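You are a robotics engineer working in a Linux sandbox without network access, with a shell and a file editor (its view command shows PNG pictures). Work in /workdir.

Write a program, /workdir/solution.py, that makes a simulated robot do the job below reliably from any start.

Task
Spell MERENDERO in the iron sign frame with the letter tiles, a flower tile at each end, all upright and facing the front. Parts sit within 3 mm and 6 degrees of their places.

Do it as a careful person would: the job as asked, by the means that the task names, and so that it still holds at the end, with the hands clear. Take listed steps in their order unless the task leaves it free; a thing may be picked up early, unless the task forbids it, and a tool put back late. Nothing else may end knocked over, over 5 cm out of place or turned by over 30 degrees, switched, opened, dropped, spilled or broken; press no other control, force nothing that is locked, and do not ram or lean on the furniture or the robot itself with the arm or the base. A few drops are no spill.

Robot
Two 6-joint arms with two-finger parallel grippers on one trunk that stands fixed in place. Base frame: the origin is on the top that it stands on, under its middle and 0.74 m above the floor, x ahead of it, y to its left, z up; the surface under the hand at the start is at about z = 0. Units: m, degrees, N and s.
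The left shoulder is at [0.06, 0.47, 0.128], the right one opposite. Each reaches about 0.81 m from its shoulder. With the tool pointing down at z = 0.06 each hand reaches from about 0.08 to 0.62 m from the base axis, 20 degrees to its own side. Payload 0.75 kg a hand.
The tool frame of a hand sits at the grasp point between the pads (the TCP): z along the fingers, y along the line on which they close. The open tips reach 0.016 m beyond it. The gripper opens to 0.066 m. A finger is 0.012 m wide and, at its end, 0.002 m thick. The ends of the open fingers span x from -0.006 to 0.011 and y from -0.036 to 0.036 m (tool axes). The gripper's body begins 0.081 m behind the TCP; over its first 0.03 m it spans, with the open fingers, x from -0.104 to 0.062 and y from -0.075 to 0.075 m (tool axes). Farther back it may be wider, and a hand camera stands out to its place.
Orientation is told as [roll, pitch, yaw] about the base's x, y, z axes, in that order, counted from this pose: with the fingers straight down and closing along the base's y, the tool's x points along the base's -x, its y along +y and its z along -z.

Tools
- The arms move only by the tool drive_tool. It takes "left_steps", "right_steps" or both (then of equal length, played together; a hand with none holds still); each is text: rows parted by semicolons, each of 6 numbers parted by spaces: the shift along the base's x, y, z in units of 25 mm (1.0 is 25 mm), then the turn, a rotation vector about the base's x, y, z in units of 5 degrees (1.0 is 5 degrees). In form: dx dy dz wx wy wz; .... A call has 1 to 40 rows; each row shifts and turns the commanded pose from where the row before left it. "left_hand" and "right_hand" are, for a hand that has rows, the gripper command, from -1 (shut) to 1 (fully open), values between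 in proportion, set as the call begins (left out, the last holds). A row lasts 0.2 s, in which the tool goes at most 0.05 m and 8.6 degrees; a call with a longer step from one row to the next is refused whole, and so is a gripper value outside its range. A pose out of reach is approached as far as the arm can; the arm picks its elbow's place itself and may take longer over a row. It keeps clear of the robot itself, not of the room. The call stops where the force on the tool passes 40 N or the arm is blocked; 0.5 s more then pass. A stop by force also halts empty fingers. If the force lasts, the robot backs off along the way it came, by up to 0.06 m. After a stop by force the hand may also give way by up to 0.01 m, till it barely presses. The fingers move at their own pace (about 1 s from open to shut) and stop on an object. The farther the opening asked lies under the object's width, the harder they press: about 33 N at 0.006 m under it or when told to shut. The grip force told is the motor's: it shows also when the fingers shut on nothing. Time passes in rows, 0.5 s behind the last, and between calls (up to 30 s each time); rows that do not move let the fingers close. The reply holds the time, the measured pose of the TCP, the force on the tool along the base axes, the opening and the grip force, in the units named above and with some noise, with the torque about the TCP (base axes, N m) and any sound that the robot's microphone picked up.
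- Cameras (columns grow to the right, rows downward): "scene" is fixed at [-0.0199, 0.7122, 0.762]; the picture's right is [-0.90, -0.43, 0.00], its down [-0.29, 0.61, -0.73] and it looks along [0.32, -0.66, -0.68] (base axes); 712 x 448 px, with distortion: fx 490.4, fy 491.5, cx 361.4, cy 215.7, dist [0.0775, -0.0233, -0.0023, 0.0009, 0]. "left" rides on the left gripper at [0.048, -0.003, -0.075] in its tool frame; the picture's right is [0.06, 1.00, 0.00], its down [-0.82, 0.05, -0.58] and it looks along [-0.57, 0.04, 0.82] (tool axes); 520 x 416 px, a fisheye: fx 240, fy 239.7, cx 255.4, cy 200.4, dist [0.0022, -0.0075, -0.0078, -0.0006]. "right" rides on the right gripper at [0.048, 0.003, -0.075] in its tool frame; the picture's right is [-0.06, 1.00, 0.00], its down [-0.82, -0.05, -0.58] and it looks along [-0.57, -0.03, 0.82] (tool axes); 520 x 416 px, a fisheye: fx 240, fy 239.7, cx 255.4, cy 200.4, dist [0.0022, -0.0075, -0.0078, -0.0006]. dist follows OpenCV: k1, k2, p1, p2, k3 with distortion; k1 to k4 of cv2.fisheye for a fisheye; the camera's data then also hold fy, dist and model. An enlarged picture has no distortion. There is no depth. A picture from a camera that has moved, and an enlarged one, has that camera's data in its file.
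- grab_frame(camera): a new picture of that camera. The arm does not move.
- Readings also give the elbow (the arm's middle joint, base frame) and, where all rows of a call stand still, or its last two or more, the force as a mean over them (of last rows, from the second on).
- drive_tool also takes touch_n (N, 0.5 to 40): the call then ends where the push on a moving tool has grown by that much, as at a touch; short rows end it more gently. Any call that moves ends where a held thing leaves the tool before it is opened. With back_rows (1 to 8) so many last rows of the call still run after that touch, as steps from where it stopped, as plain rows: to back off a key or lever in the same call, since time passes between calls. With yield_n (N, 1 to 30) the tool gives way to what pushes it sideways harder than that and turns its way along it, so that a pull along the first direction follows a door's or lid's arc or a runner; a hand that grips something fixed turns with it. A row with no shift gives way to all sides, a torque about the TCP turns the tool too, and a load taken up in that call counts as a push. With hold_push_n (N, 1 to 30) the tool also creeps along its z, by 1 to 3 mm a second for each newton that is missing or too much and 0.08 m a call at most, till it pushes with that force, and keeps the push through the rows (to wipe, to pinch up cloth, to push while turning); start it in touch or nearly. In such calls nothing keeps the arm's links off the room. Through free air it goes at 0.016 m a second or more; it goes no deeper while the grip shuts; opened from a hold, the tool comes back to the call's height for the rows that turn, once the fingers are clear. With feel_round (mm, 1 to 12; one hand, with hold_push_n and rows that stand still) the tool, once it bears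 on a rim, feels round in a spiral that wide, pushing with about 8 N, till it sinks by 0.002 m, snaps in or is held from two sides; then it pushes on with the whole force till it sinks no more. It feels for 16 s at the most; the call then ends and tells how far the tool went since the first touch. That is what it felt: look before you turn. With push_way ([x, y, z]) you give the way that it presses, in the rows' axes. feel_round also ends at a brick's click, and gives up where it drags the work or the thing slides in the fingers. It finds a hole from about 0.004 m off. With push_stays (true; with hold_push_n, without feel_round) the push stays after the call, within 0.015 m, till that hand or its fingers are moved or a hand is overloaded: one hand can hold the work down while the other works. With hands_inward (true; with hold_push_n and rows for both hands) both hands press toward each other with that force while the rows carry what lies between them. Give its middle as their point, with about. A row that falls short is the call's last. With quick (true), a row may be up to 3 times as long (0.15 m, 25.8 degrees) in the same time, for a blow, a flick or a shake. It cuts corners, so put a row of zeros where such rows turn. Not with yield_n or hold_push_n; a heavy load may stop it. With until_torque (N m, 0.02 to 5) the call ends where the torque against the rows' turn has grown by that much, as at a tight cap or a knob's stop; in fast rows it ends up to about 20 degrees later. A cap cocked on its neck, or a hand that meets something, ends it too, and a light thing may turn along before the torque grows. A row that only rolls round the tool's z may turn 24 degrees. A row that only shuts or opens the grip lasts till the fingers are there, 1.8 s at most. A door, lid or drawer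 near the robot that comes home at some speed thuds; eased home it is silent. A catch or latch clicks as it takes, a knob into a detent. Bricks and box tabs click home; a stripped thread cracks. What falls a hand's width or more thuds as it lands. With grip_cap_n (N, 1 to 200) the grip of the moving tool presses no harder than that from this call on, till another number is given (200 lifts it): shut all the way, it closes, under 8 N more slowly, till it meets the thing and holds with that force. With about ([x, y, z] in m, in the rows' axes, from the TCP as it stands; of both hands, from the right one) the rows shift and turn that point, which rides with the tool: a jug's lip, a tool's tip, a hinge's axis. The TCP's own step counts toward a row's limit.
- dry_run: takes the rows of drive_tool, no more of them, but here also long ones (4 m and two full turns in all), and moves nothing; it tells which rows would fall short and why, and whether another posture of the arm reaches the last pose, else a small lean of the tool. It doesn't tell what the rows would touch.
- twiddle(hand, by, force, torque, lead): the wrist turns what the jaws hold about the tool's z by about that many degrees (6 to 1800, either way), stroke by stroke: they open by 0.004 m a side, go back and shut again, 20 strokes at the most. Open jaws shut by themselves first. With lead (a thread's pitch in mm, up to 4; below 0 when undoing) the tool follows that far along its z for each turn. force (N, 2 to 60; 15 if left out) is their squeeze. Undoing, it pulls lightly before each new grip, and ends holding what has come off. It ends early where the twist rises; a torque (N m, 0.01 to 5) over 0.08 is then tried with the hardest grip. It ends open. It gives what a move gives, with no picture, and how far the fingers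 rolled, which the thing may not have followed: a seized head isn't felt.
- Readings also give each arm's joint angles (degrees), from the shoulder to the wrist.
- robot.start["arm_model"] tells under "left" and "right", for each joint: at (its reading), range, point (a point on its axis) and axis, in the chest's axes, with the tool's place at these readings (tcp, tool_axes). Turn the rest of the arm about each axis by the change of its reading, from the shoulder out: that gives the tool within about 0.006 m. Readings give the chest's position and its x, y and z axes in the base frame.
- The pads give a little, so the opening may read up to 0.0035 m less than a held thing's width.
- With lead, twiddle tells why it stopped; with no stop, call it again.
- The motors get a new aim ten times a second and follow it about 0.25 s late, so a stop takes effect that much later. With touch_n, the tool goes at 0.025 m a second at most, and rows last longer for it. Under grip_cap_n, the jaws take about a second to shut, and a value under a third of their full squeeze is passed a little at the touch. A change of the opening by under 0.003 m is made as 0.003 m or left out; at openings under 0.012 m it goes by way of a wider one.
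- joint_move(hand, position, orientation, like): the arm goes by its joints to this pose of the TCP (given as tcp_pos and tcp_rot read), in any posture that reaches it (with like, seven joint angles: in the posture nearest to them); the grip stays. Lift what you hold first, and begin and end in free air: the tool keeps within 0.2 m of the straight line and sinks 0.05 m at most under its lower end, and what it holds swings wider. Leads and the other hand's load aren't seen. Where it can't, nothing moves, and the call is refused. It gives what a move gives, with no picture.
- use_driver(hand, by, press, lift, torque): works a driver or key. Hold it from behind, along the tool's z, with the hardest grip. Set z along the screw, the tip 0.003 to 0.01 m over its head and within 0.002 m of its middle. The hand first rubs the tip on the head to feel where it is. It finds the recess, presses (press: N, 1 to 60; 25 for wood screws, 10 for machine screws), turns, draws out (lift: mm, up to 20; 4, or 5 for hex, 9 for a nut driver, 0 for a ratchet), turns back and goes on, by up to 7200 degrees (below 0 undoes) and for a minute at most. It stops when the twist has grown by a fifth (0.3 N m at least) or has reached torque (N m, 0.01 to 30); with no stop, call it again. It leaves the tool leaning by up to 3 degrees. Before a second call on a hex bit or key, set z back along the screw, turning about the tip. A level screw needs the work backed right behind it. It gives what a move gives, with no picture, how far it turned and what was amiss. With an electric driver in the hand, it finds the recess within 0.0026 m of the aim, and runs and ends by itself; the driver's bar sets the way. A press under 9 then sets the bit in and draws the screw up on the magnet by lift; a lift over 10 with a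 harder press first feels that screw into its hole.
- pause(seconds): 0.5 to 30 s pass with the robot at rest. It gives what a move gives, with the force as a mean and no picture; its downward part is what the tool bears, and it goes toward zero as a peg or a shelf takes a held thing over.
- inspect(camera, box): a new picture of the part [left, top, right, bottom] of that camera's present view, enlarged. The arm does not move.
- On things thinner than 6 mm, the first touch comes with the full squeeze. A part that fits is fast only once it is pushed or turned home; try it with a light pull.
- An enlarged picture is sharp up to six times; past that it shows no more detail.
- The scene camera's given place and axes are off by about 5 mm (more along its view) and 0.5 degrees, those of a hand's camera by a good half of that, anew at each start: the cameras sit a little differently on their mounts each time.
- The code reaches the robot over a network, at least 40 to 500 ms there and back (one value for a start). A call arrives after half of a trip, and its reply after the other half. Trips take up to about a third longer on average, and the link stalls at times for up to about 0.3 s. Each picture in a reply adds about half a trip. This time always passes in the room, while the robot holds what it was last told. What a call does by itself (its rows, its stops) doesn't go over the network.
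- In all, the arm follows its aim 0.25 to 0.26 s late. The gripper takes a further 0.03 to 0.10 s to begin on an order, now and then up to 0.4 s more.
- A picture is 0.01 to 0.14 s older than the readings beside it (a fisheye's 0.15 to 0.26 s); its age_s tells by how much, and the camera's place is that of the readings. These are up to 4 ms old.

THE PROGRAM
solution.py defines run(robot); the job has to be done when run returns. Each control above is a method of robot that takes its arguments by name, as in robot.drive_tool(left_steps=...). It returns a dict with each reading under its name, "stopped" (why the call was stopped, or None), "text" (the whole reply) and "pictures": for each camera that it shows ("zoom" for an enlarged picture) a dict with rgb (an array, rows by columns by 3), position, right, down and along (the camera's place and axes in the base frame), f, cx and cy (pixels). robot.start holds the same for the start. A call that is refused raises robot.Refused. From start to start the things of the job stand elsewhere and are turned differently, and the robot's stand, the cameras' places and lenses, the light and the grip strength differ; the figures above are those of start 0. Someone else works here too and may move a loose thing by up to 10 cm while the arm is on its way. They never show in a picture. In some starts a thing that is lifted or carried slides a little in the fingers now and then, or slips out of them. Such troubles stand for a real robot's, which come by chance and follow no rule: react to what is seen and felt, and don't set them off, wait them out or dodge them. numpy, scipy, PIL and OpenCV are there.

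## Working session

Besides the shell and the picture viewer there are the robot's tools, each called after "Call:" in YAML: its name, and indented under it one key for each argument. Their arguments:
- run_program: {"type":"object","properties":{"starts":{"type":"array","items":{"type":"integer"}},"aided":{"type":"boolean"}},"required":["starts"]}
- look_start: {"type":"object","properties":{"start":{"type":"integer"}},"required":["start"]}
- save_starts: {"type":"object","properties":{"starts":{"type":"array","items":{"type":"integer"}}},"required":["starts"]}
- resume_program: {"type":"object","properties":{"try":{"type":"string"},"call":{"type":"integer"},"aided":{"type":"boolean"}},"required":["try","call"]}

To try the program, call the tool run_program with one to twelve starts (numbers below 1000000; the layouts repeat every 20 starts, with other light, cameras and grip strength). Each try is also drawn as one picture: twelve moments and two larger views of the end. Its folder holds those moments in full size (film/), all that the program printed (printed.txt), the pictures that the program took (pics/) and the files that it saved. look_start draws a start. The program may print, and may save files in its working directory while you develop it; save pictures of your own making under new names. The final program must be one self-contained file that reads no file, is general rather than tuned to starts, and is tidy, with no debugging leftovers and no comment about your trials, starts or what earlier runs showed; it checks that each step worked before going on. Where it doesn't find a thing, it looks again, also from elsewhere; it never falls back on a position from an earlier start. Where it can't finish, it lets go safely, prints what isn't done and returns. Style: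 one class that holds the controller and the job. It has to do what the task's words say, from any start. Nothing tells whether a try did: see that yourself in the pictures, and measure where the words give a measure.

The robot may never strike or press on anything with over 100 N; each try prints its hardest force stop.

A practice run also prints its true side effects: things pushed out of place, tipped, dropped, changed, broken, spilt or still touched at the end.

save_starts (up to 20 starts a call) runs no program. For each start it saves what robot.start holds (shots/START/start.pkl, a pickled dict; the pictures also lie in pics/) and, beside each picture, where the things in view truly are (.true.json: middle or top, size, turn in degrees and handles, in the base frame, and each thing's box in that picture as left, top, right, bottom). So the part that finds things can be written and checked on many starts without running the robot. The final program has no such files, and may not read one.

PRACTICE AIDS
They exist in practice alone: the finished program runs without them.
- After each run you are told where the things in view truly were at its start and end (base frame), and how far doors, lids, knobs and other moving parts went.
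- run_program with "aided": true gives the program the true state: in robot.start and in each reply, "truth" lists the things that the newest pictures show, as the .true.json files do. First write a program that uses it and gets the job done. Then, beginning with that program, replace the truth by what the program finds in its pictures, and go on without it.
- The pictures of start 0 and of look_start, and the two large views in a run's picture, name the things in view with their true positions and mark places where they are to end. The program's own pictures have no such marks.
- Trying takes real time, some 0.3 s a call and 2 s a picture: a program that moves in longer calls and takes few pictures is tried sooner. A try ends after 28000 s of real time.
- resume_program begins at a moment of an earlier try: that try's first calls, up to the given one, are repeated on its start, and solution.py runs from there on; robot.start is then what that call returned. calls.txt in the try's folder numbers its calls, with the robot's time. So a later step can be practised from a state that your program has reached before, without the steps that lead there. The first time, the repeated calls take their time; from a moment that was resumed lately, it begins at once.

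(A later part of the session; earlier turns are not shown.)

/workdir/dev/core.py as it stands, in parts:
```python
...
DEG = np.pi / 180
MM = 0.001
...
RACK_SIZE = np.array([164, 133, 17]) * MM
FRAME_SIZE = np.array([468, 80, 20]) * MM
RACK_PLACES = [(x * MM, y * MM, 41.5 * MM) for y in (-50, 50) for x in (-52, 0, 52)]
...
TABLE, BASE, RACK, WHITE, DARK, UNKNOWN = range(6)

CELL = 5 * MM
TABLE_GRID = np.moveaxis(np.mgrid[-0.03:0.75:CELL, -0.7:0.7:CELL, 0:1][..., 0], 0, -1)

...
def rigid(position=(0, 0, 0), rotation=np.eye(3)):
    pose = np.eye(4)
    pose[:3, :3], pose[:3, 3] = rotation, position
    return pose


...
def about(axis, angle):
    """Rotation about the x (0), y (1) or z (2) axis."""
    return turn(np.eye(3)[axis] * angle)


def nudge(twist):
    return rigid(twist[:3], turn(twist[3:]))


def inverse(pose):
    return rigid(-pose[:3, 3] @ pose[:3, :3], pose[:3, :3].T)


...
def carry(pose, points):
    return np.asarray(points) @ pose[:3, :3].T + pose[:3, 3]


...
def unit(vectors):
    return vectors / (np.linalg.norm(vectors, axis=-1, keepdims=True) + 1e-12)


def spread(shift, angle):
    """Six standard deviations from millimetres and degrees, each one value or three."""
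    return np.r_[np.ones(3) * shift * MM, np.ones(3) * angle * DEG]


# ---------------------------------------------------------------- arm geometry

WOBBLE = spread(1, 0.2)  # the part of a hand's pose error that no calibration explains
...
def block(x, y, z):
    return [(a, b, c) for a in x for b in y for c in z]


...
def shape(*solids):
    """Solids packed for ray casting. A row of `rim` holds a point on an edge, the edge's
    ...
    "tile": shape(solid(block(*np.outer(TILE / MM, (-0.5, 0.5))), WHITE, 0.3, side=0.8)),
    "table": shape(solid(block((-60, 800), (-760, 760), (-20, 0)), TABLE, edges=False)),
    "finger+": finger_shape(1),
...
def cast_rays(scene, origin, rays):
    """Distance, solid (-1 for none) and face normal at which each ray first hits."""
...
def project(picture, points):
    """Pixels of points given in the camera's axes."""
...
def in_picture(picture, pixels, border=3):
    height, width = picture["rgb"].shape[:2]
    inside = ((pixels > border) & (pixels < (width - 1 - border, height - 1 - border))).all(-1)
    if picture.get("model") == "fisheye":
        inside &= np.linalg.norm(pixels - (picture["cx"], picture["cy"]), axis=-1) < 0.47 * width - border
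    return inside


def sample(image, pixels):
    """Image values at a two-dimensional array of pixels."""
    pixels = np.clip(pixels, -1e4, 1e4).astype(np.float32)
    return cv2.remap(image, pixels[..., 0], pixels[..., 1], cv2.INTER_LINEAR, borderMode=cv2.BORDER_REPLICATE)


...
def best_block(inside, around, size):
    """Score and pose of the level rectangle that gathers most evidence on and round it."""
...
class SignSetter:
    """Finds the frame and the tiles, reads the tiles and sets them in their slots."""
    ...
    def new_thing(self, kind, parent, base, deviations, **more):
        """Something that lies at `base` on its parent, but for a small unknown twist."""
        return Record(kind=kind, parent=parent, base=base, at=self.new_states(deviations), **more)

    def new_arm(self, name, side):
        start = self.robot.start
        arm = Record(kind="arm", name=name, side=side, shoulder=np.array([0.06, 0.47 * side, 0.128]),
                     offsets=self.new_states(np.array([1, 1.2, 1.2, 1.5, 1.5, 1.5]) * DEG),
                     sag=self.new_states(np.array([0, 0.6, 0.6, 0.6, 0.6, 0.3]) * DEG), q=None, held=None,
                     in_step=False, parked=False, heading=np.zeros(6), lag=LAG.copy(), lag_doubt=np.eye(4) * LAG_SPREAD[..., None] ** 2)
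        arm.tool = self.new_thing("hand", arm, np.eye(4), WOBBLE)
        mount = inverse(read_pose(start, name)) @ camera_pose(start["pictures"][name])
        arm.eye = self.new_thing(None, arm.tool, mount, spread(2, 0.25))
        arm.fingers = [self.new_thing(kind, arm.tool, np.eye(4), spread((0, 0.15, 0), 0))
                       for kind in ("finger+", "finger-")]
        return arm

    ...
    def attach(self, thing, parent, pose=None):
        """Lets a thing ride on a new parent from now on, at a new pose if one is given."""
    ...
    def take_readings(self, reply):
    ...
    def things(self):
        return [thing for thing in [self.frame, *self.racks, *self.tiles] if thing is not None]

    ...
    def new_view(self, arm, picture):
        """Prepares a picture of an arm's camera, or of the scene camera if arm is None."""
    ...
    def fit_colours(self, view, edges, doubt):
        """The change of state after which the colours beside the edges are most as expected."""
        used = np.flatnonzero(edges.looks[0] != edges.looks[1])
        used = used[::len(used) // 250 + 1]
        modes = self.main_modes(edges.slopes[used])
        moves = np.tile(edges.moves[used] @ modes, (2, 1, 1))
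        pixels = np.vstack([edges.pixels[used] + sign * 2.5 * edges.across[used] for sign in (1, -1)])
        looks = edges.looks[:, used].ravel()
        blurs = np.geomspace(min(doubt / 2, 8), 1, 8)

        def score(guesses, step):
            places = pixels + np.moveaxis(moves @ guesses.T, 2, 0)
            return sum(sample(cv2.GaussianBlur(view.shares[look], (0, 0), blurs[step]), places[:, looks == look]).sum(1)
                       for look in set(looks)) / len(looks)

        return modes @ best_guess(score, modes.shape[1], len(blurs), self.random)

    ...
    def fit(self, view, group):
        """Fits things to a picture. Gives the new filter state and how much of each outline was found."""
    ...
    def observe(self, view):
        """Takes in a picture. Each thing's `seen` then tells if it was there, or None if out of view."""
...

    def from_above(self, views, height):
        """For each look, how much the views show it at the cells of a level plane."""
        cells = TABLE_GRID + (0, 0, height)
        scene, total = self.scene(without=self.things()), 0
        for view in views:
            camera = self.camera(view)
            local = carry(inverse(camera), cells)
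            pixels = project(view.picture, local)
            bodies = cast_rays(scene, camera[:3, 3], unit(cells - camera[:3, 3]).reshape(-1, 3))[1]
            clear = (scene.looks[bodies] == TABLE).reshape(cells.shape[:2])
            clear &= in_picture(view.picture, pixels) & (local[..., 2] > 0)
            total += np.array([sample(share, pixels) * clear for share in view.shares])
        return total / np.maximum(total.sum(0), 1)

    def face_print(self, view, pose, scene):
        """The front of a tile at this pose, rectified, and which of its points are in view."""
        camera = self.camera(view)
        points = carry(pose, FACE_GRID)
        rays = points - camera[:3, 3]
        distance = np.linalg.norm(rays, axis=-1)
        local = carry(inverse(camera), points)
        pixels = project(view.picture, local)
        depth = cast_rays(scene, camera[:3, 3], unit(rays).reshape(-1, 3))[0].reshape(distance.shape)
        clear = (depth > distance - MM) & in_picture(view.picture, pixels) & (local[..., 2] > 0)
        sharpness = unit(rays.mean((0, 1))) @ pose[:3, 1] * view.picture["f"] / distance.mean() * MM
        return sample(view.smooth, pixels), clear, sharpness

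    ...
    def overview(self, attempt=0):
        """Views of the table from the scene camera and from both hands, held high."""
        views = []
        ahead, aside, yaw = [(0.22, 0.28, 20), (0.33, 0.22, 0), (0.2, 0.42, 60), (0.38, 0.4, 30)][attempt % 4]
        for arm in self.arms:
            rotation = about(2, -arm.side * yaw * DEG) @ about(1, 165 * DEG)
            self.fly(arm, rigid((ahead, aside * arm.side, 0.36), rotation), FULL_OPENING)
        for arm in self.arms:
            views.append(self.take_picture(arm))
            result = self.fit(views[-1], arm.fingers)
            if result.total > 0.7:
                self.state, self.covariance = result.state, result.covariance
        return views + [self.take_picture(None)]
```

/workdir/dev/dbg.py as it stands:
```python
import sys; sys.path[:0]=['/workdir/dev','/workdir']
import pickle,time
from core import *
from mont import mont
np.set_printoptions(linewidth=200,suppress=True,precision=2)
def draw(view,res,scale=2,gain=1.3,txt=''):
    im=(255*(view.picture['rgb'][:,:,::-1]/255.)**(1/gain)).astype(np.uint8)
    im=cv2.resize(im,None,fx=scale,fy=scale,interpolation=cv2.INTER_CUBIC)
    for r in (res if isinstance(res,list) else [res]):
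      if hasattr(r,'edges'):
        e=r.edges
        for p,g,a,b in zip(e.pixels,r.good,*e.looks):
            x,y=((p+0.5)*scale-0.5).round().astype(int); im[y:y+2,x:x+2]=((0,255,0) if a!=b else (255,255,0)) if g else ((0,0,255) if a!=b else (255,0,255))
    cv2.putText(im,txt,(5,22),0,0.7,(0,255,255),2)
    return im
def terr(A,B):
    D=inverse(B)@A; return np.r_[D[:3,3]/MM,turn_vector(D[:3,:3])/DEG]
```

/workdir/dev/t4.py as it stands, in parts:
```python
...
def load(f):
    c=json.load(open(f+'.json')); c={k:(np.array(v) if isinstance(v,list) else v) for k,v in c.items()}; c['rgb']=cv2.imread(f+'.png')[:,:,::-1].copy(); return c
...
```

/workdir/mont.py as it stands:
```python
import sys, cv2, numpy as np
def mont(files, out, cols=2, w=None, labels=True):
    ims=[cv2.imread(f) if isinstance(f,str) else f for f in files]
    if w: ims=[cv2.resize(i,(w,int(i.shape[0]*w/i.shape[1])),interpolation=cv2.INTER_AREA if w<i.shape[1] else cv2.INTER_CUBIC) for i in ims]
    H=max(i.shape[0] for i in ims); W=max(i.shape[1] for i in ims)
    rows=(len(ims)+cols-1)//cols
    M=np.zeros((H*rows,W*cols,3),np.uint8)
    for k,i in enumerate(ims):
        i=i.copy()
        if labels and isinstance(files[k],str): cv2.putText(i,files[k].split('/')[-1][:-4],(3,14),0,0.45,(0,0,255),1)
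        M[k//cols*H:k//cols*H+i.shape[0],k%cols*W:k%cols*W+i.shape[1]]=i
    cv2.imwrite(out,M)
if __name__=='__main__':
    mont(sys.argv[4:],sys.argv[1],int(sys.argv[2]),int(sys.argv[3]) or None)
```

View /workdir/pics/a.png

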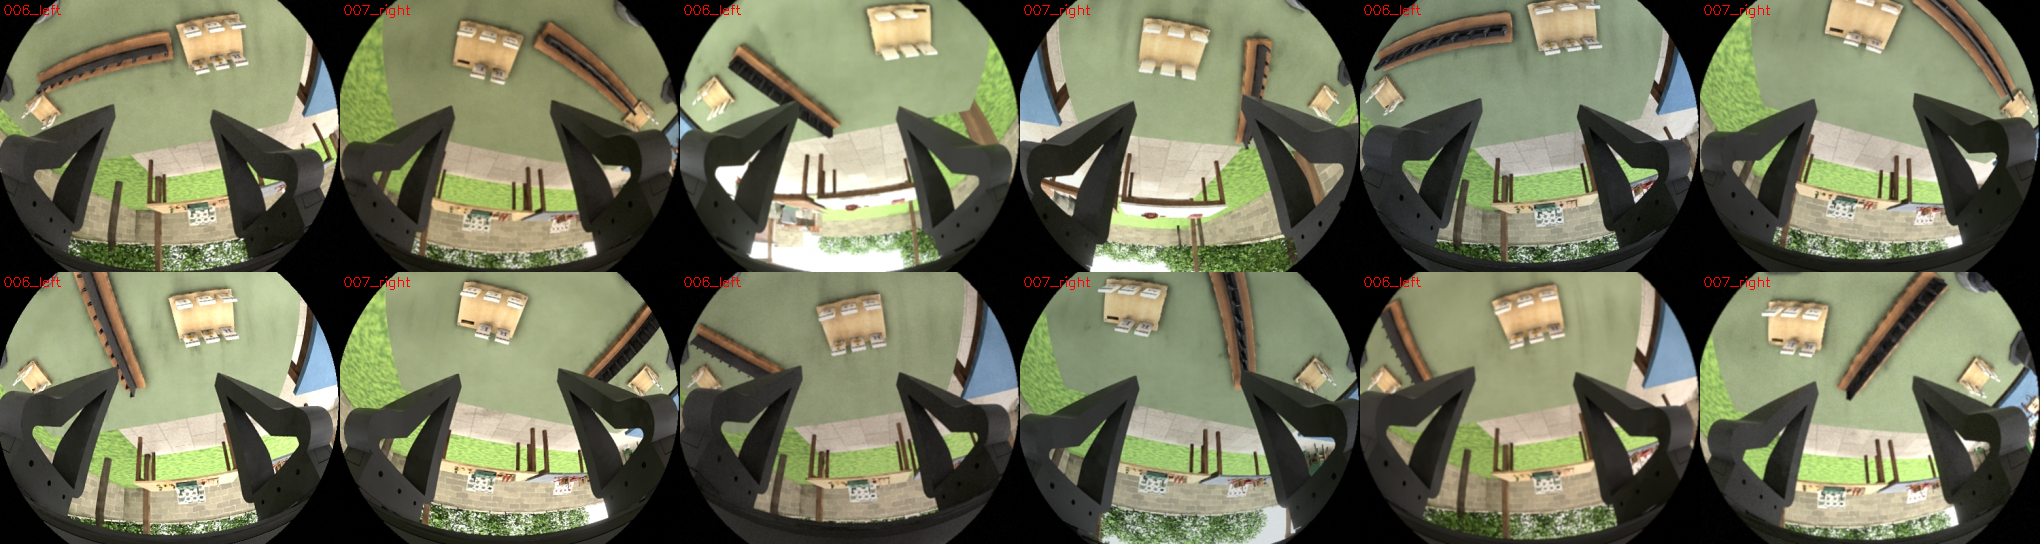

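```bash
cd /workdir/dev; python3 - <<'E'
s=open('core.py').read()
s=s.replace("about(1, 165 * DEG)","about(1, 173 * DEG)").replace("[(0.22, 0.28, 20), (0.33, 0.22, 0),","[(0.25, 0.25, 20), (0.35, 0.22, 0),").replace("block((-60, 800), (-760, 760)","block((-60, 680), (-720, 720)").replace("-0.03:0.75:CELL","-0.03:0.7:CELL")
s+='''
    def agreement(self, views, group):
        """How many edge points of some things the views confirm, less those that they deny."""
        results = [self.fit(view, group) for view in views]
        return sum((result.found - 0.5) @ result.counts for result in results)

    def best_turn(self, views, thing, angle):
        """Turns a thing by the angle if that suits the views better; gives the margin."""
        group = [thing] + [tile for tile in self.tiles if tile.parent is thing]
        pose = self.pose(thing)
        straight = self.agreement(views, group)
        self.attach(thing, None, pose @ nudge((0, 0, 0, 0, 0, angle)))
        turned = self.agreement(views, group)
        if straight >= turned:
            self.attach(thing, None, pose)
        return abs(straight - turned)

    def spot_frame(self, views):
        """The frame's rough pose, but for a half turn; None if the views don't show it."""
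        table, base, rack, white, dark, _ = self.from_above(views, FRAME_SIZE[2])
        score, pose = best_block(base + 0.4 * dark + 0.3 * white - table - 0.5 * rack, 0.2 * table - base, FRAME_SIZE)
        print('frame', score)
        return pose if score > 0.25 else None

    def spot_racks(self, views):
        table, base, rack, white, _, _ = self.from_above(views, RACK_SIZE[2])
        inside, poses = rack + 0.5 * white - table - base, []
        for _ in range(2):
            score, pose = best_block(inside, 0.2 * table - rack, RACK_SIZE)
            inside[np.linalg.norm(TABLE_GRID - pose[:3, 3], axis=-1) < 0.11] = -1
            poses += [pose] if score > 0.3 else []
            print('rack', score)
        return poses

    def find_things(self, views):
        """Finds the frame and the racks, and supposes a tile at every place of a rack."""
        frame, racks = self.spot_frame(views), self.spot_racks(views)
        if frame is None or len(racks) < 2:
            return False
        self.frame = self.new_thing("frame", None, frame, ON_TABLE)
        self.racks = [self.new_thing("rack", None, pose, ON_TABLE) for pose in racks]
        self.tiles = [self.new_thing("tile", rack, rigid(place), IN_RACK, letter=None, scores=None)
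                      for rack in self.racks for place in RACK_PLACES]
        for rack in self.racks:
            print('turn', self.best_turn(views, rack, np.pi / 2))
        print('turn', self.best_turn(views, self.frame, np.pi))
        seen = np.zeros(3, bool)
        for view in views:
            self.observe(view)
            seen |= [bool(thing.seen) for thing in (self.frame, *self.racks)]
        return seen.all()
'''
s=s.replace('''CELL = 5 * MM''','''CELL = 5 * MM''').replace('''# ---------------------------------------------------------------- arm geometry
''','''# Doubts about a thing's pose.
ON_TABLE = spread((12, 12, 0.2), (0.05, 0.05, 4))
IN_RACK = spread((0.5, 0.5, 0.1), (0.7, 0.3, 0.7))


# ---------------------------------------------------------------- arm geometry
''')
open('core.py','w').write(s)
E
cat > t11.py <<'E'
from dbg import *
import core
ims=[]; out=[]
core.print=lambda *a: out.append(round(float(a[1]),2))
def test(S,views,tr,name):
    t0=time.time(); out.clear(); ok=S.find_things(views)
    f=[t for t in tr if 'frame' in t['name']][0]; F=rigid(f['centre'][:2]+[0],about(2,f['yaw']*DEG))
    if S.frame:
        ts=np.array([t['centre'] for t in tr if 'tile' in t['name']]); e=np.sort([np.linalg.norm(ts-S.pose(t)[:3,3],axis=1).min()/MM for t in S.tiles])
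        print(name,ok,out,'frame',terr(S.pose(S.frame),F)[[0,1,5]],'tiles',e[[0,-2,-1]].round(),'%.1fs'%(time.time()-t0))
        for v in views: ims.append(draw(v,S.fit(v,S.things()),txt=name))
    else: print(name,ok,out)
for n in range(20):
    st=pickle.load(open(f'../shots/{n}/start.pkl','rb')); S=SignSetter(Record(start=st)); V=[S.new_view(a,st['pictures'][a.name]) for a in S.arms]+[S.new_view(None,st['pictures']['scene'])]
    for a,v in zip(S.arms,V): r=S.fit(v,a.fingers); S.state,S.covariance=r.state,r.covariance
    import json
    tr=sum([json.load(open(f'../shots/{n}/pics/000_{c}.true.json'))['things'] for c in('scene','left','right')],[])
    test(S,V,tr,str(n))
for n in(0,1,2,3,4,6):
    log=pickle.load(open(f'../runs/007_start{n}/log.pkl','rb')); S=SignSetter(Record(start=log[0][2])); S.take_readings(log[-4][2])
    V=[S.new_view(a,l[2]['pictures'][c]) for a,l,c in zip(S.arms+[None],log[-3:],('left','right','scene'))]
    for a,v in zip(S.arms,V): r=S.fit(v,a.fingers); S.state,S.covariance=r.state,r.covariance
    test(S,V,log[0][2]['truth'],'o%d'%n)
pickle.dump(ims,open('/tmp/ims.pkl','wb'))
E
python3 t11.py
```

```text
0 True [0.58, 0.93, 0.8, 99.5, 158.0, 10.5] frame [ 1.95 -0.33  1.15] tiles [ 2.  3. 50.] 2.1s
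1 True [0.36, 0.88, 0.7, 189.0, 107.5, 162.0] frame [ 5.63  8.84 -1.05] tiles [ 8. 11. 50.] 2.8s
2 False [0.38, 0.81, 0.59, 129.5, 103.0, 18.0] frame [ -5.47 -12.46  -0.77] tiles [ 7. 23. 40.] 2.6s
3 True [0.74, 0.83, 0.67, 74.0, 110.0, 81.0] frame [ 1.2   3.8  -0.71] tiles [ 3.  5. 48.] 2.2s
4 True [0.82, 0.92, 0.81, 213.5, 113.0, 11.5] frame [ 15.07   3.89 179.42] tiles [ 6.  9. 53.] 2.7s
5 True [0.68, 0.84, 0.68, 106.0, 111.5, 21.5] frame [  3.75  -1.23 179.16] tiles [ 3.  6. 49.] 2.4s
6 True [0.52, 0.72, 0.68, 194.5, 119.0, 19.0] frame [1.88 6.44 0.1 ] tiles [ 6.  8. 46.] 2.5s
7 True [0.69, 0.93, 0.86, 172.0, 146.5, 65.5] frame [ 1.05 -0.69  0.35] tiles [ 1.  4. 53.] 2.5s
8 True [0.68, 0.91, 0.71, 128.5, 170.5, 49.0] frame [ 3.47  4.85 -0.37] tiles [ 5.  7. 55.] 2.5s
9 True [0.72, 0.72, 0.54, 209.5, 73.5, 50.0] frame [-1.    4.57 -0.41] tiles [ 5.  6. 49.] 2.6s
10 True [0.69, 0.86, 0.83, 242.5, 100.5, 128.5] frame [-1.56  2.86 -0.03] tiles [ 3.  4. 51.] 2.5s
11 True [0.62, 0.8, 0.68, 198.5, 115.0, 80.5] frame [ 5.97  1.7  -0.59] tiles [ 2.  9. 52.] 2.7s
12 True [0.43, 0.74, 0.73, 118.0, 142.5, 101.0] frame [-0.71  8.32 -0.17] tiles [ 8. 11. 51.] 2.3s
13 True [0.58, 0.81, 0.79, 186.5, 167.0, 94.0] frame [ 0.91  3.48 -0.34] tiles [ 3.  4. 54.] 2.7s
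14 True [0.59, 0.89, 0.89, 145.5, 92.0, 91.0] frame [-0.13 -1.05  0.35] tiles [ 1.  1. 52.] 2.4s
15 True [0.75, 0.92, 0.68, 139.5, 241.5, 24.5] frame [-3.57  6.75  0.39] tiles [ 7.  8. 48.] 2.7s
16 True [0.72, 0.87, 0.81, 152.0, 143.5, 76.5] frame [-1.99  1.24  0.51] tiles [ 1.  1. 52.] 2.7s
17 True [0.7, 0.91, 0.82, 198.0, 165.0, 76.5] frame [-0.66  3.95 -0.67] tiles [ 2.  7. 50.] 2.4s
18 True [0.59, 0.79, 0.73, 165.0, 107.0, 62.5] frame [-1.61  1.05 -0.19] tiles [ 1.  4. 50.] 2.2s
19 True [0.79, 0.89, 0.87, 172.5, 192.5, 84.0] frame [2.19 3.43 0.63] tiles [ 1.  8. 54.] 2.4s
o0 True [0.61, 0.83, 0.68, 90.5, 181.0, 36.5] frame [ 6.46 -2.17 -0.22] tiles [ 7.  9. 45.] 2.5s
o1 False [0.39, 0.57, 0.45, 183.5, 133.5, 152.0] frame [-4.21  7.92  0.09] tiles [ 7. 33. 48.] 2.6s
o2 True [0.33, 0.63, 0.53, 78.0, 128.0, 27.5] frame [-0.56 -6.89 -1.24] tiles [ 1. 12. 52.] 2.8s
o3 True [0.57, 0.59, 0.56, 125.0, 120.0, 84.5] frame [-1.23 -3.23 -0.37] tiles [ 3.  4. 55.] 2.8s
o4 True [0.68, 0.82, 0.69, 218.0, 124.5, 25.5] frame [-1.44  0.95 -0.52] tiles [ 1.  4. 54.] 2.7s
o6 False [0.39, 0.58, 0.39, 121.5, 131.5, 10.5] frame [-197.31  786.06 -167.  ] tiles [ 8. 12. 46.] 2.4s
```

```bash
cd /workdir/dev; cat > t12.py <<'E'
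from dbg import *
ims=[]
pal=np.array([(0,160,0),(0,0,255),(0,200,255),(255,255,255),(0,0,0),(255,0,255)],np.float32)
for n in(1,2,6):
    log=pickle.load(open(f'../runs/007_start{n}/log.pkl','rb')); S=SignSetter(Record(start=log[0][2])); S.take_readings(log[-4][2])
    V=[S.new_view(a,l[2]['pictures'][c]) for a,l,c in zip(S.arms+[None],log[-3:],('left','right','scene'))]
    print([v.table for v in V])
    for v in V[1:]: ims+=[v.picture['rgb'][:,:,::-1],np.einsum('khw,kc->hwc',v.shares,pal).astype(np.uint8)]
mont(ims,'../pics/a.png',4,500)
E
python3 t12.py
```

```text
[array([ 5.1 , -0.08,  0.27], dtype=float32), array([ 5.05, -0.07,  0.25], dtype=float32), array([ 4.87, -0.04,  0.32], dtype=float32)]
[array([ 4.98, -0.1 ,  0.19], dtype=float32), array([ 5.03, -0.07,  0.22], dtype=float32), array([ 4.68, -0.08,  0.22], dtype=float32)]
[array([ 5.03, -0.03,  0.27], dtype=float32), array([ 5.09, -0.07,  0.24], dtype=float32), array([ 4.75, -0.06,  0.29], dtype=float32)]
```

View /workdir/pics/a.png

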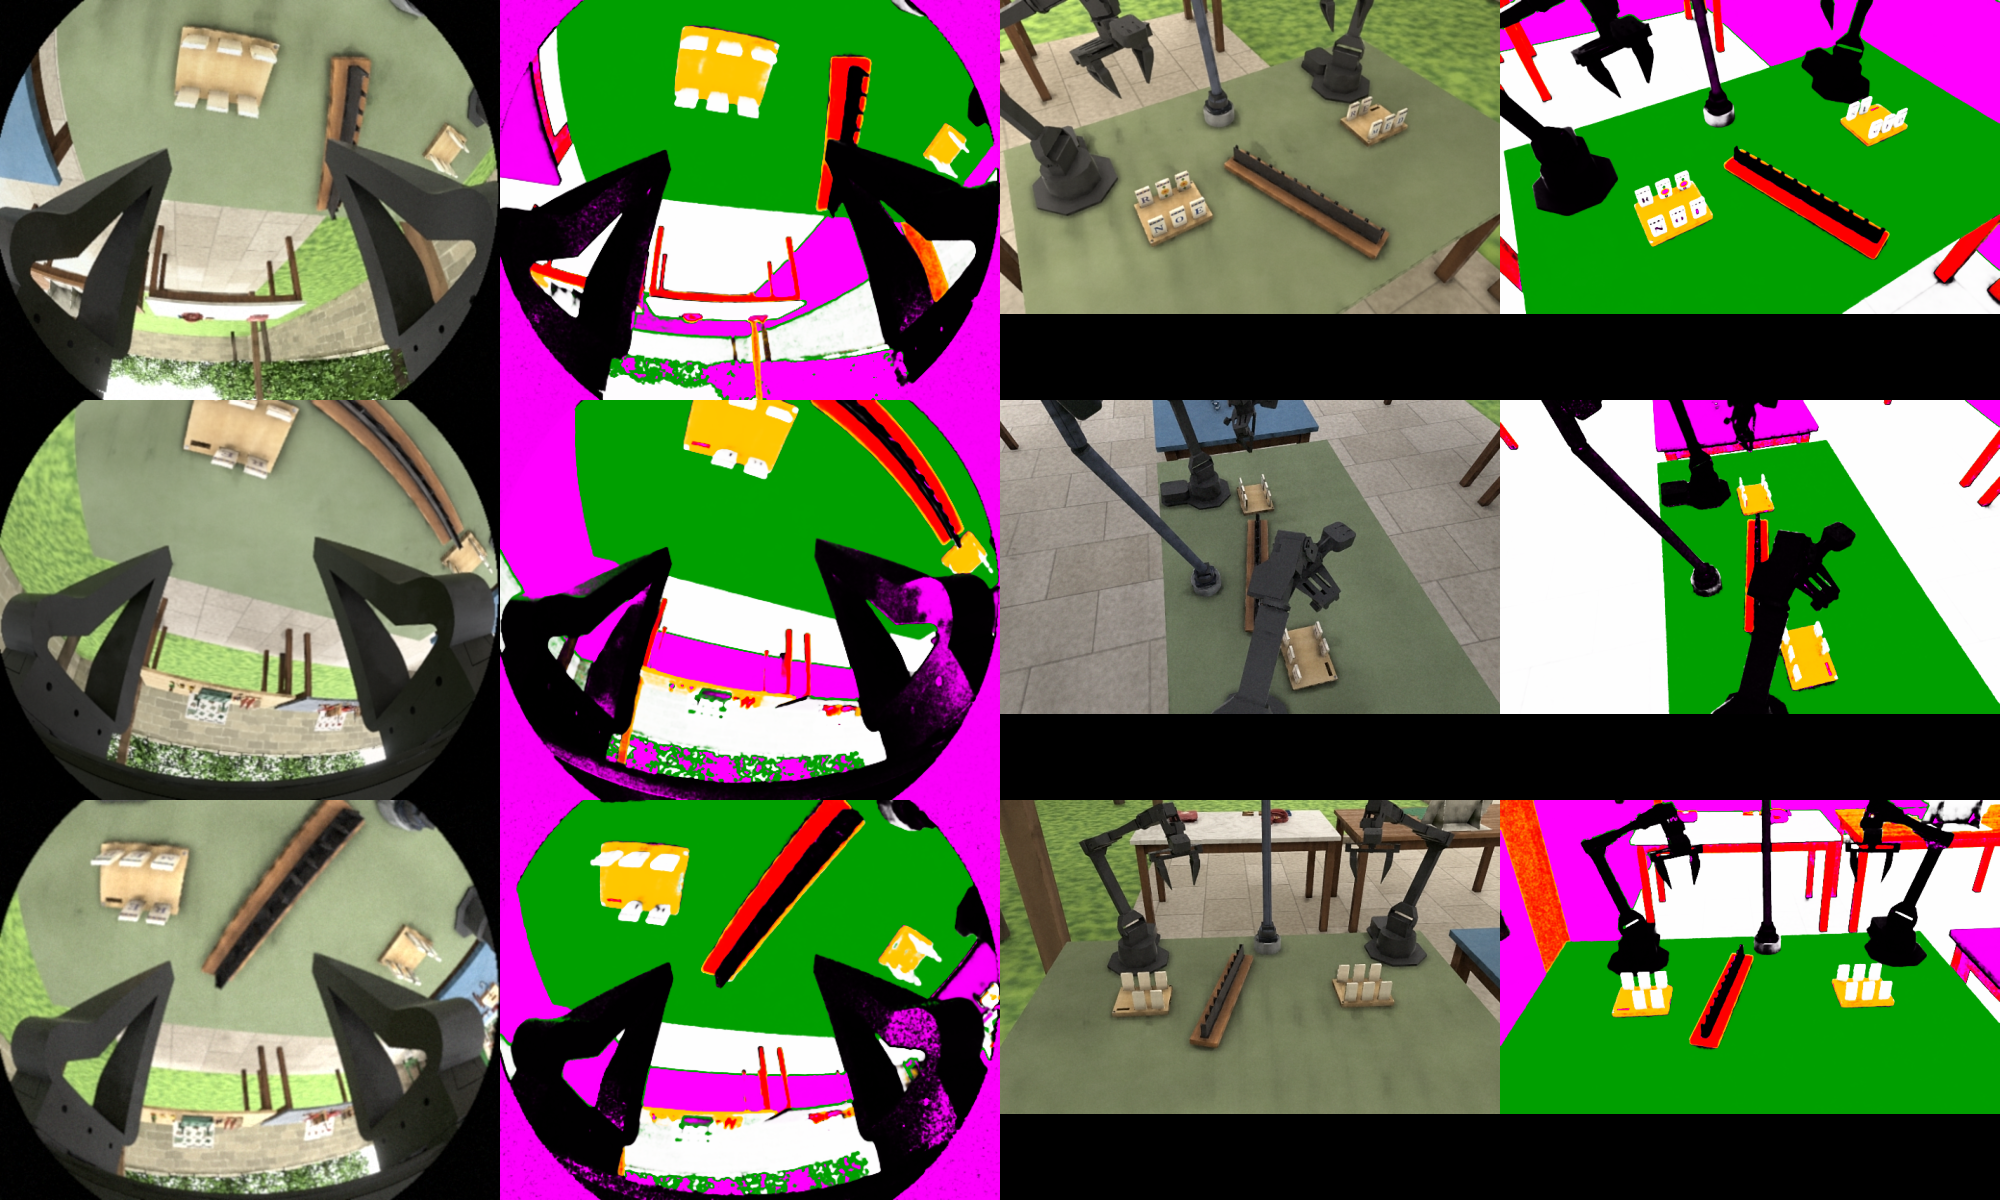

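```bash
cd /workdir/dev; python3 - <<'E'
s=open('core.py').read()
a=s.index('    def from_above'); b=s.index('    def face_print')
s=s[:a]+'''    def from_above(self, view, height):
        """For each look, how much a view shows it at the cells of a level plane."""
        cells = TABLE_GRID + (0, 0, height)
        scene, camera = self.scene(without=self.things()), self.camera(view)
        local = carry(inverse(camera), cells)
        pixels = project(view.picture, local)
        bodies = cast_rays(scene, camera[:3, 3], unit(cells - camera[:3, 3]).reshape(-1, 3))[1]
        clear = (scene.looks[bodies] == TABLE).reshape(cells.shape[:2])
        clear &= in_picture(view.picture, pixels) & (local[..., 2] > 0)
        return np.array([sample(share, pixels) * clear for share in view.shares])

'''+s[b:]
a=s.index('    def spot_frame'); b=s.index('    def find_things')
s=s[:a]+'''    def spot_frame(self, views):
        """The frame's rough pose, but for a half turn; None if no view shows it."""
        found = []
        for view in views:
            table, base, rack, _, dark, _ = self.from_above(view, FRAME_SIZE[2])
            found.append(best_block(base + 0.6 * dark - table - 0.5 * rack, 0.2 * table - base, FRAME_SIZE))
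        score, pose = max(found, key=lambda entry: entry[0])
        print('frame', score)
        return pose if score > 0.5 else None

    def spot_racks(self, views):
        found, poses = [], []
        for view in views:
            table, base, rack, white, _, _ = self.from_above(view, RACK_SIZE[2])
            inside = rack + 0.3 * white - table - base
            for _ in range(2):
                found.append(best_block(inside, 0.2 * table - rack - 0.2 * white, RACK_SIZE))
                inside[np.linalg.norm(TABLE_GRID - found[-1][1][:3, 3], axis=-1) < 0.11] = -1
        for score, pose in sorted(found, key=lambda entry: -entry[0]):
            if score > 0.5 and all(np.linalg.norm(pose[:3, 3] - other[:3, 3]) > 0.13 for other in poses):
                poses.append(pose)
                print('rack', score)
        return poses[:2]

'''+s[b:]
s=s.replace("ON_TABLE = spread((12, 12, 0.2), (0.05, 0.05, 4))","ON_TABLE = spread((18, 18, 0.2), (0.05, 0.05, 4))")
s=s.replace("np.array([1, 1.2, 1.2, 1.5, 1.5, 1.5])","np.array([1, 0.6, 0.6, 2, 2, 2])")
s=s.replace('''        blurs = np.geomspace(min(doubt / 2, 8), 1, 8)
''','''        blurs = np.geomspace(min(doubt / 2, 12), 1, 6 + int(min(doubt, 18) / 3))
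''')
s=s.replace('''        for rack in self.racks:
            print('turn', self.best_turn(views, rack, np.pi / 2))
''','''        for rack in self.racks:
            print('turn', self.best_turn(views, rack, np.pi / 2))
        views = sorted(views, key=lambda view: -self.agreement([view], self.things()))
''')
s=s.replace('''            seen |= [''','''            print('',sum(10**k*bool(t.seen) for k,t in enumerate((self.frame, *self.racks))))
            seen |= [''')
open('core.py','w').write(s)
E
python3 t11.py
```

```text
0 False [0.34, 0.92, 0.82]
1 True [0.88, 0.94, 0.75, 190.5, 113.0, 130.0, 111.0, 11.0, 111.0] frame [-6.8   1.15 -0.17] tiles [ 6.  9. 54.] 4.5s
2 True [0.56, 0.97, 0.89, 134.0, 106.5, 10.0, 111.0, 10.0, 111.0] frame [-4.9  -3.24 -0.89] tiles [ 3.  5. 55.] 4.7s
3 True [0.89, 0.82, 0.7, 66.5, 121.0, 63.5, 111.0, 101.0, 10.0] frame [ 0.18  4.14 -0.63] tiles [ 4.  6. 47.] 4.2s
4 True [0.94, 0.96, 0.83, 213.5, 126.0, 35.5, 111.0, 111.0, 11.0] frame [ -0.12  -2.04 179.55] tiles [ 1.  4. 54.] 4.8s
5 True [0.81, 0.97, 0.83, 104.5, 101.0, 80.5, 101.0, 111.0, 111.0] frame [ 4.17  1.28 -1.22] tiles [ 2.  5. 48.] 4.6s
6 True [0.9, 0.95, 0.82, 175.5, 135.5, 3.0, 111.0, 1.0, 11.0] frame [7.45 7.29 0.29] tiles [ 5.  7. 48.] 4.5s
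7 True [0.87, 0.99, 0.92, 172.5, 127.5, 54.5, 11.0, 111.0, 111.0] frame [ 0.24 -1.24  0.4 ] tiles [ 1.  4. 53.] 4.8s
8 True [0.91, 0.95, 0.88, 221.5, 128.0, 79.0, 111.0, 11.0, 111.0] frame [ 2.07  3.53 -0.48] tiles [ 3.  5. 54.] 4.6s
9 True [0.91, 0.8, 0.79, 220.5, 85.5, 51.5, 111.0, 11.0, 111.0] frame [ 0.42  4.05 -0.24] tiles [ 4.  5. 48.] 4.5s
10 True [0.89, 0.98, 0.74, 244.5, 101.5, 136.5, 111.0, 101.0, 11.0] frame [-0.64  6.5   0.06] tiles [ 5.  8. 51.] 4.5s
11 True [0.89, 0.95, 0.94, 122.0, 200.0, 76.5, 111.0, 111.0, 101.0] frame [ 1.44 -0.66  0.01] tiles [ 1.  3. 50.] 4.2s
12 True [0.87, 0.84, 0.84, 128.0, 120.5, 92.5, 11.0, 101.0, 111.0] frame [-3.16  6.21 -0.32] tiles [ 7.  9. 48.] 4.2s
13 True [0.91, 0.98, 0.9, 163.0, 180.0, 80.0, 111.0, 11.0, 111.0] frame [ 0.56  2.62 -0.31] tiles [ 2.  3. 53.] 4.7s
14 True [0.66, 0.93, 0.91, 93.5, 147.5, 69.0, 111.0, 111.0, 100.0] frame [ 2.11 -1.87  0.39] tiles [ 2.  3. 53.] 4.2s
15 True [0.97, 0.93, 0.91, 133.0, 257.0, 34.0, 111.0, 111.0, 101.0] frame [-4.47  7.17  0.33] tiles [ 9. 10. 49.] 4.7s
16 True [0.93, 0.93, 0.92, 138.5, 150.5, 86.0, 111.0, 111.0, 111.0] frame [-2.35  0.72  0.33] tiles [ 2.  2. 51.] 5.0s
17 True [0.9, 0.94, 0.93, 215.5, 133.5, 90.5, 111.0, 111.0, 11.0] frame [-1.37  3.22 -0.73] tiles [ 2.  7. 50.] 4.7s
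18 True [0.88, 1.0, 0.86, 157.5, 104.5, 73.0, 11.0, 111.0, 100.0] frame [ 1.52 -1.45 -0.3 ] tiles [ 1.  3. 52.] 4.0s
19 True [0.88, 0.92, 0.92, 168.0, 194.5, 65.0, 111.0, 111.0, 101.0] frame [2.46 4.61 0.78] tiles [ 2.  9. 54.] 4.6s
o0 True [0.87, 0.93, 0.89, 94.5, 162.0, 38.5, 111.0, 101.0, 111.0] frame [ 2.83 -1.33 -0.38] tiles [ 4.  5. 48.] 4.5s
o1 True [0.89, 0.91, 0.84, 184.5, 142.5, 187.0, 111.0, 111.0, 111.0] frame [-10.28   1.5   -0.08] tiles [ 9. 14. 57.] 4.5s
o2 True [0.82, 0.95, 0.8, 108.5, 68.0, 23.0, 111.0, 111.0, 1.0] frame [-42.12   1.19  -0.65] tiles [ 6.  8. 46.] 5.0s
o3 True [0.89, 0.84, 0.81, 124.0, 114.5, 80.5, 111.0, 111.0, 111.0] frame [-0.11 -2.45 -0.25] tiles [ 2.  4. 53.] 4.8s
o4 True [0.97, 0.89, 0.84, 219.0, 134.0, 35.5, 111.0, 111.0, 111.0] frame [-0.09 -2.54 -0.27] tiles [ 3.  3. 54.] 4.8s
o6 True [0.9, 0.89, 0.83, 147.5, 140.0, 10.0, 101.0, 111.0, 111.0] frame [ 2.58  6.4  -0.21] tiles [ 6. 10. 47.] 4.5s
```

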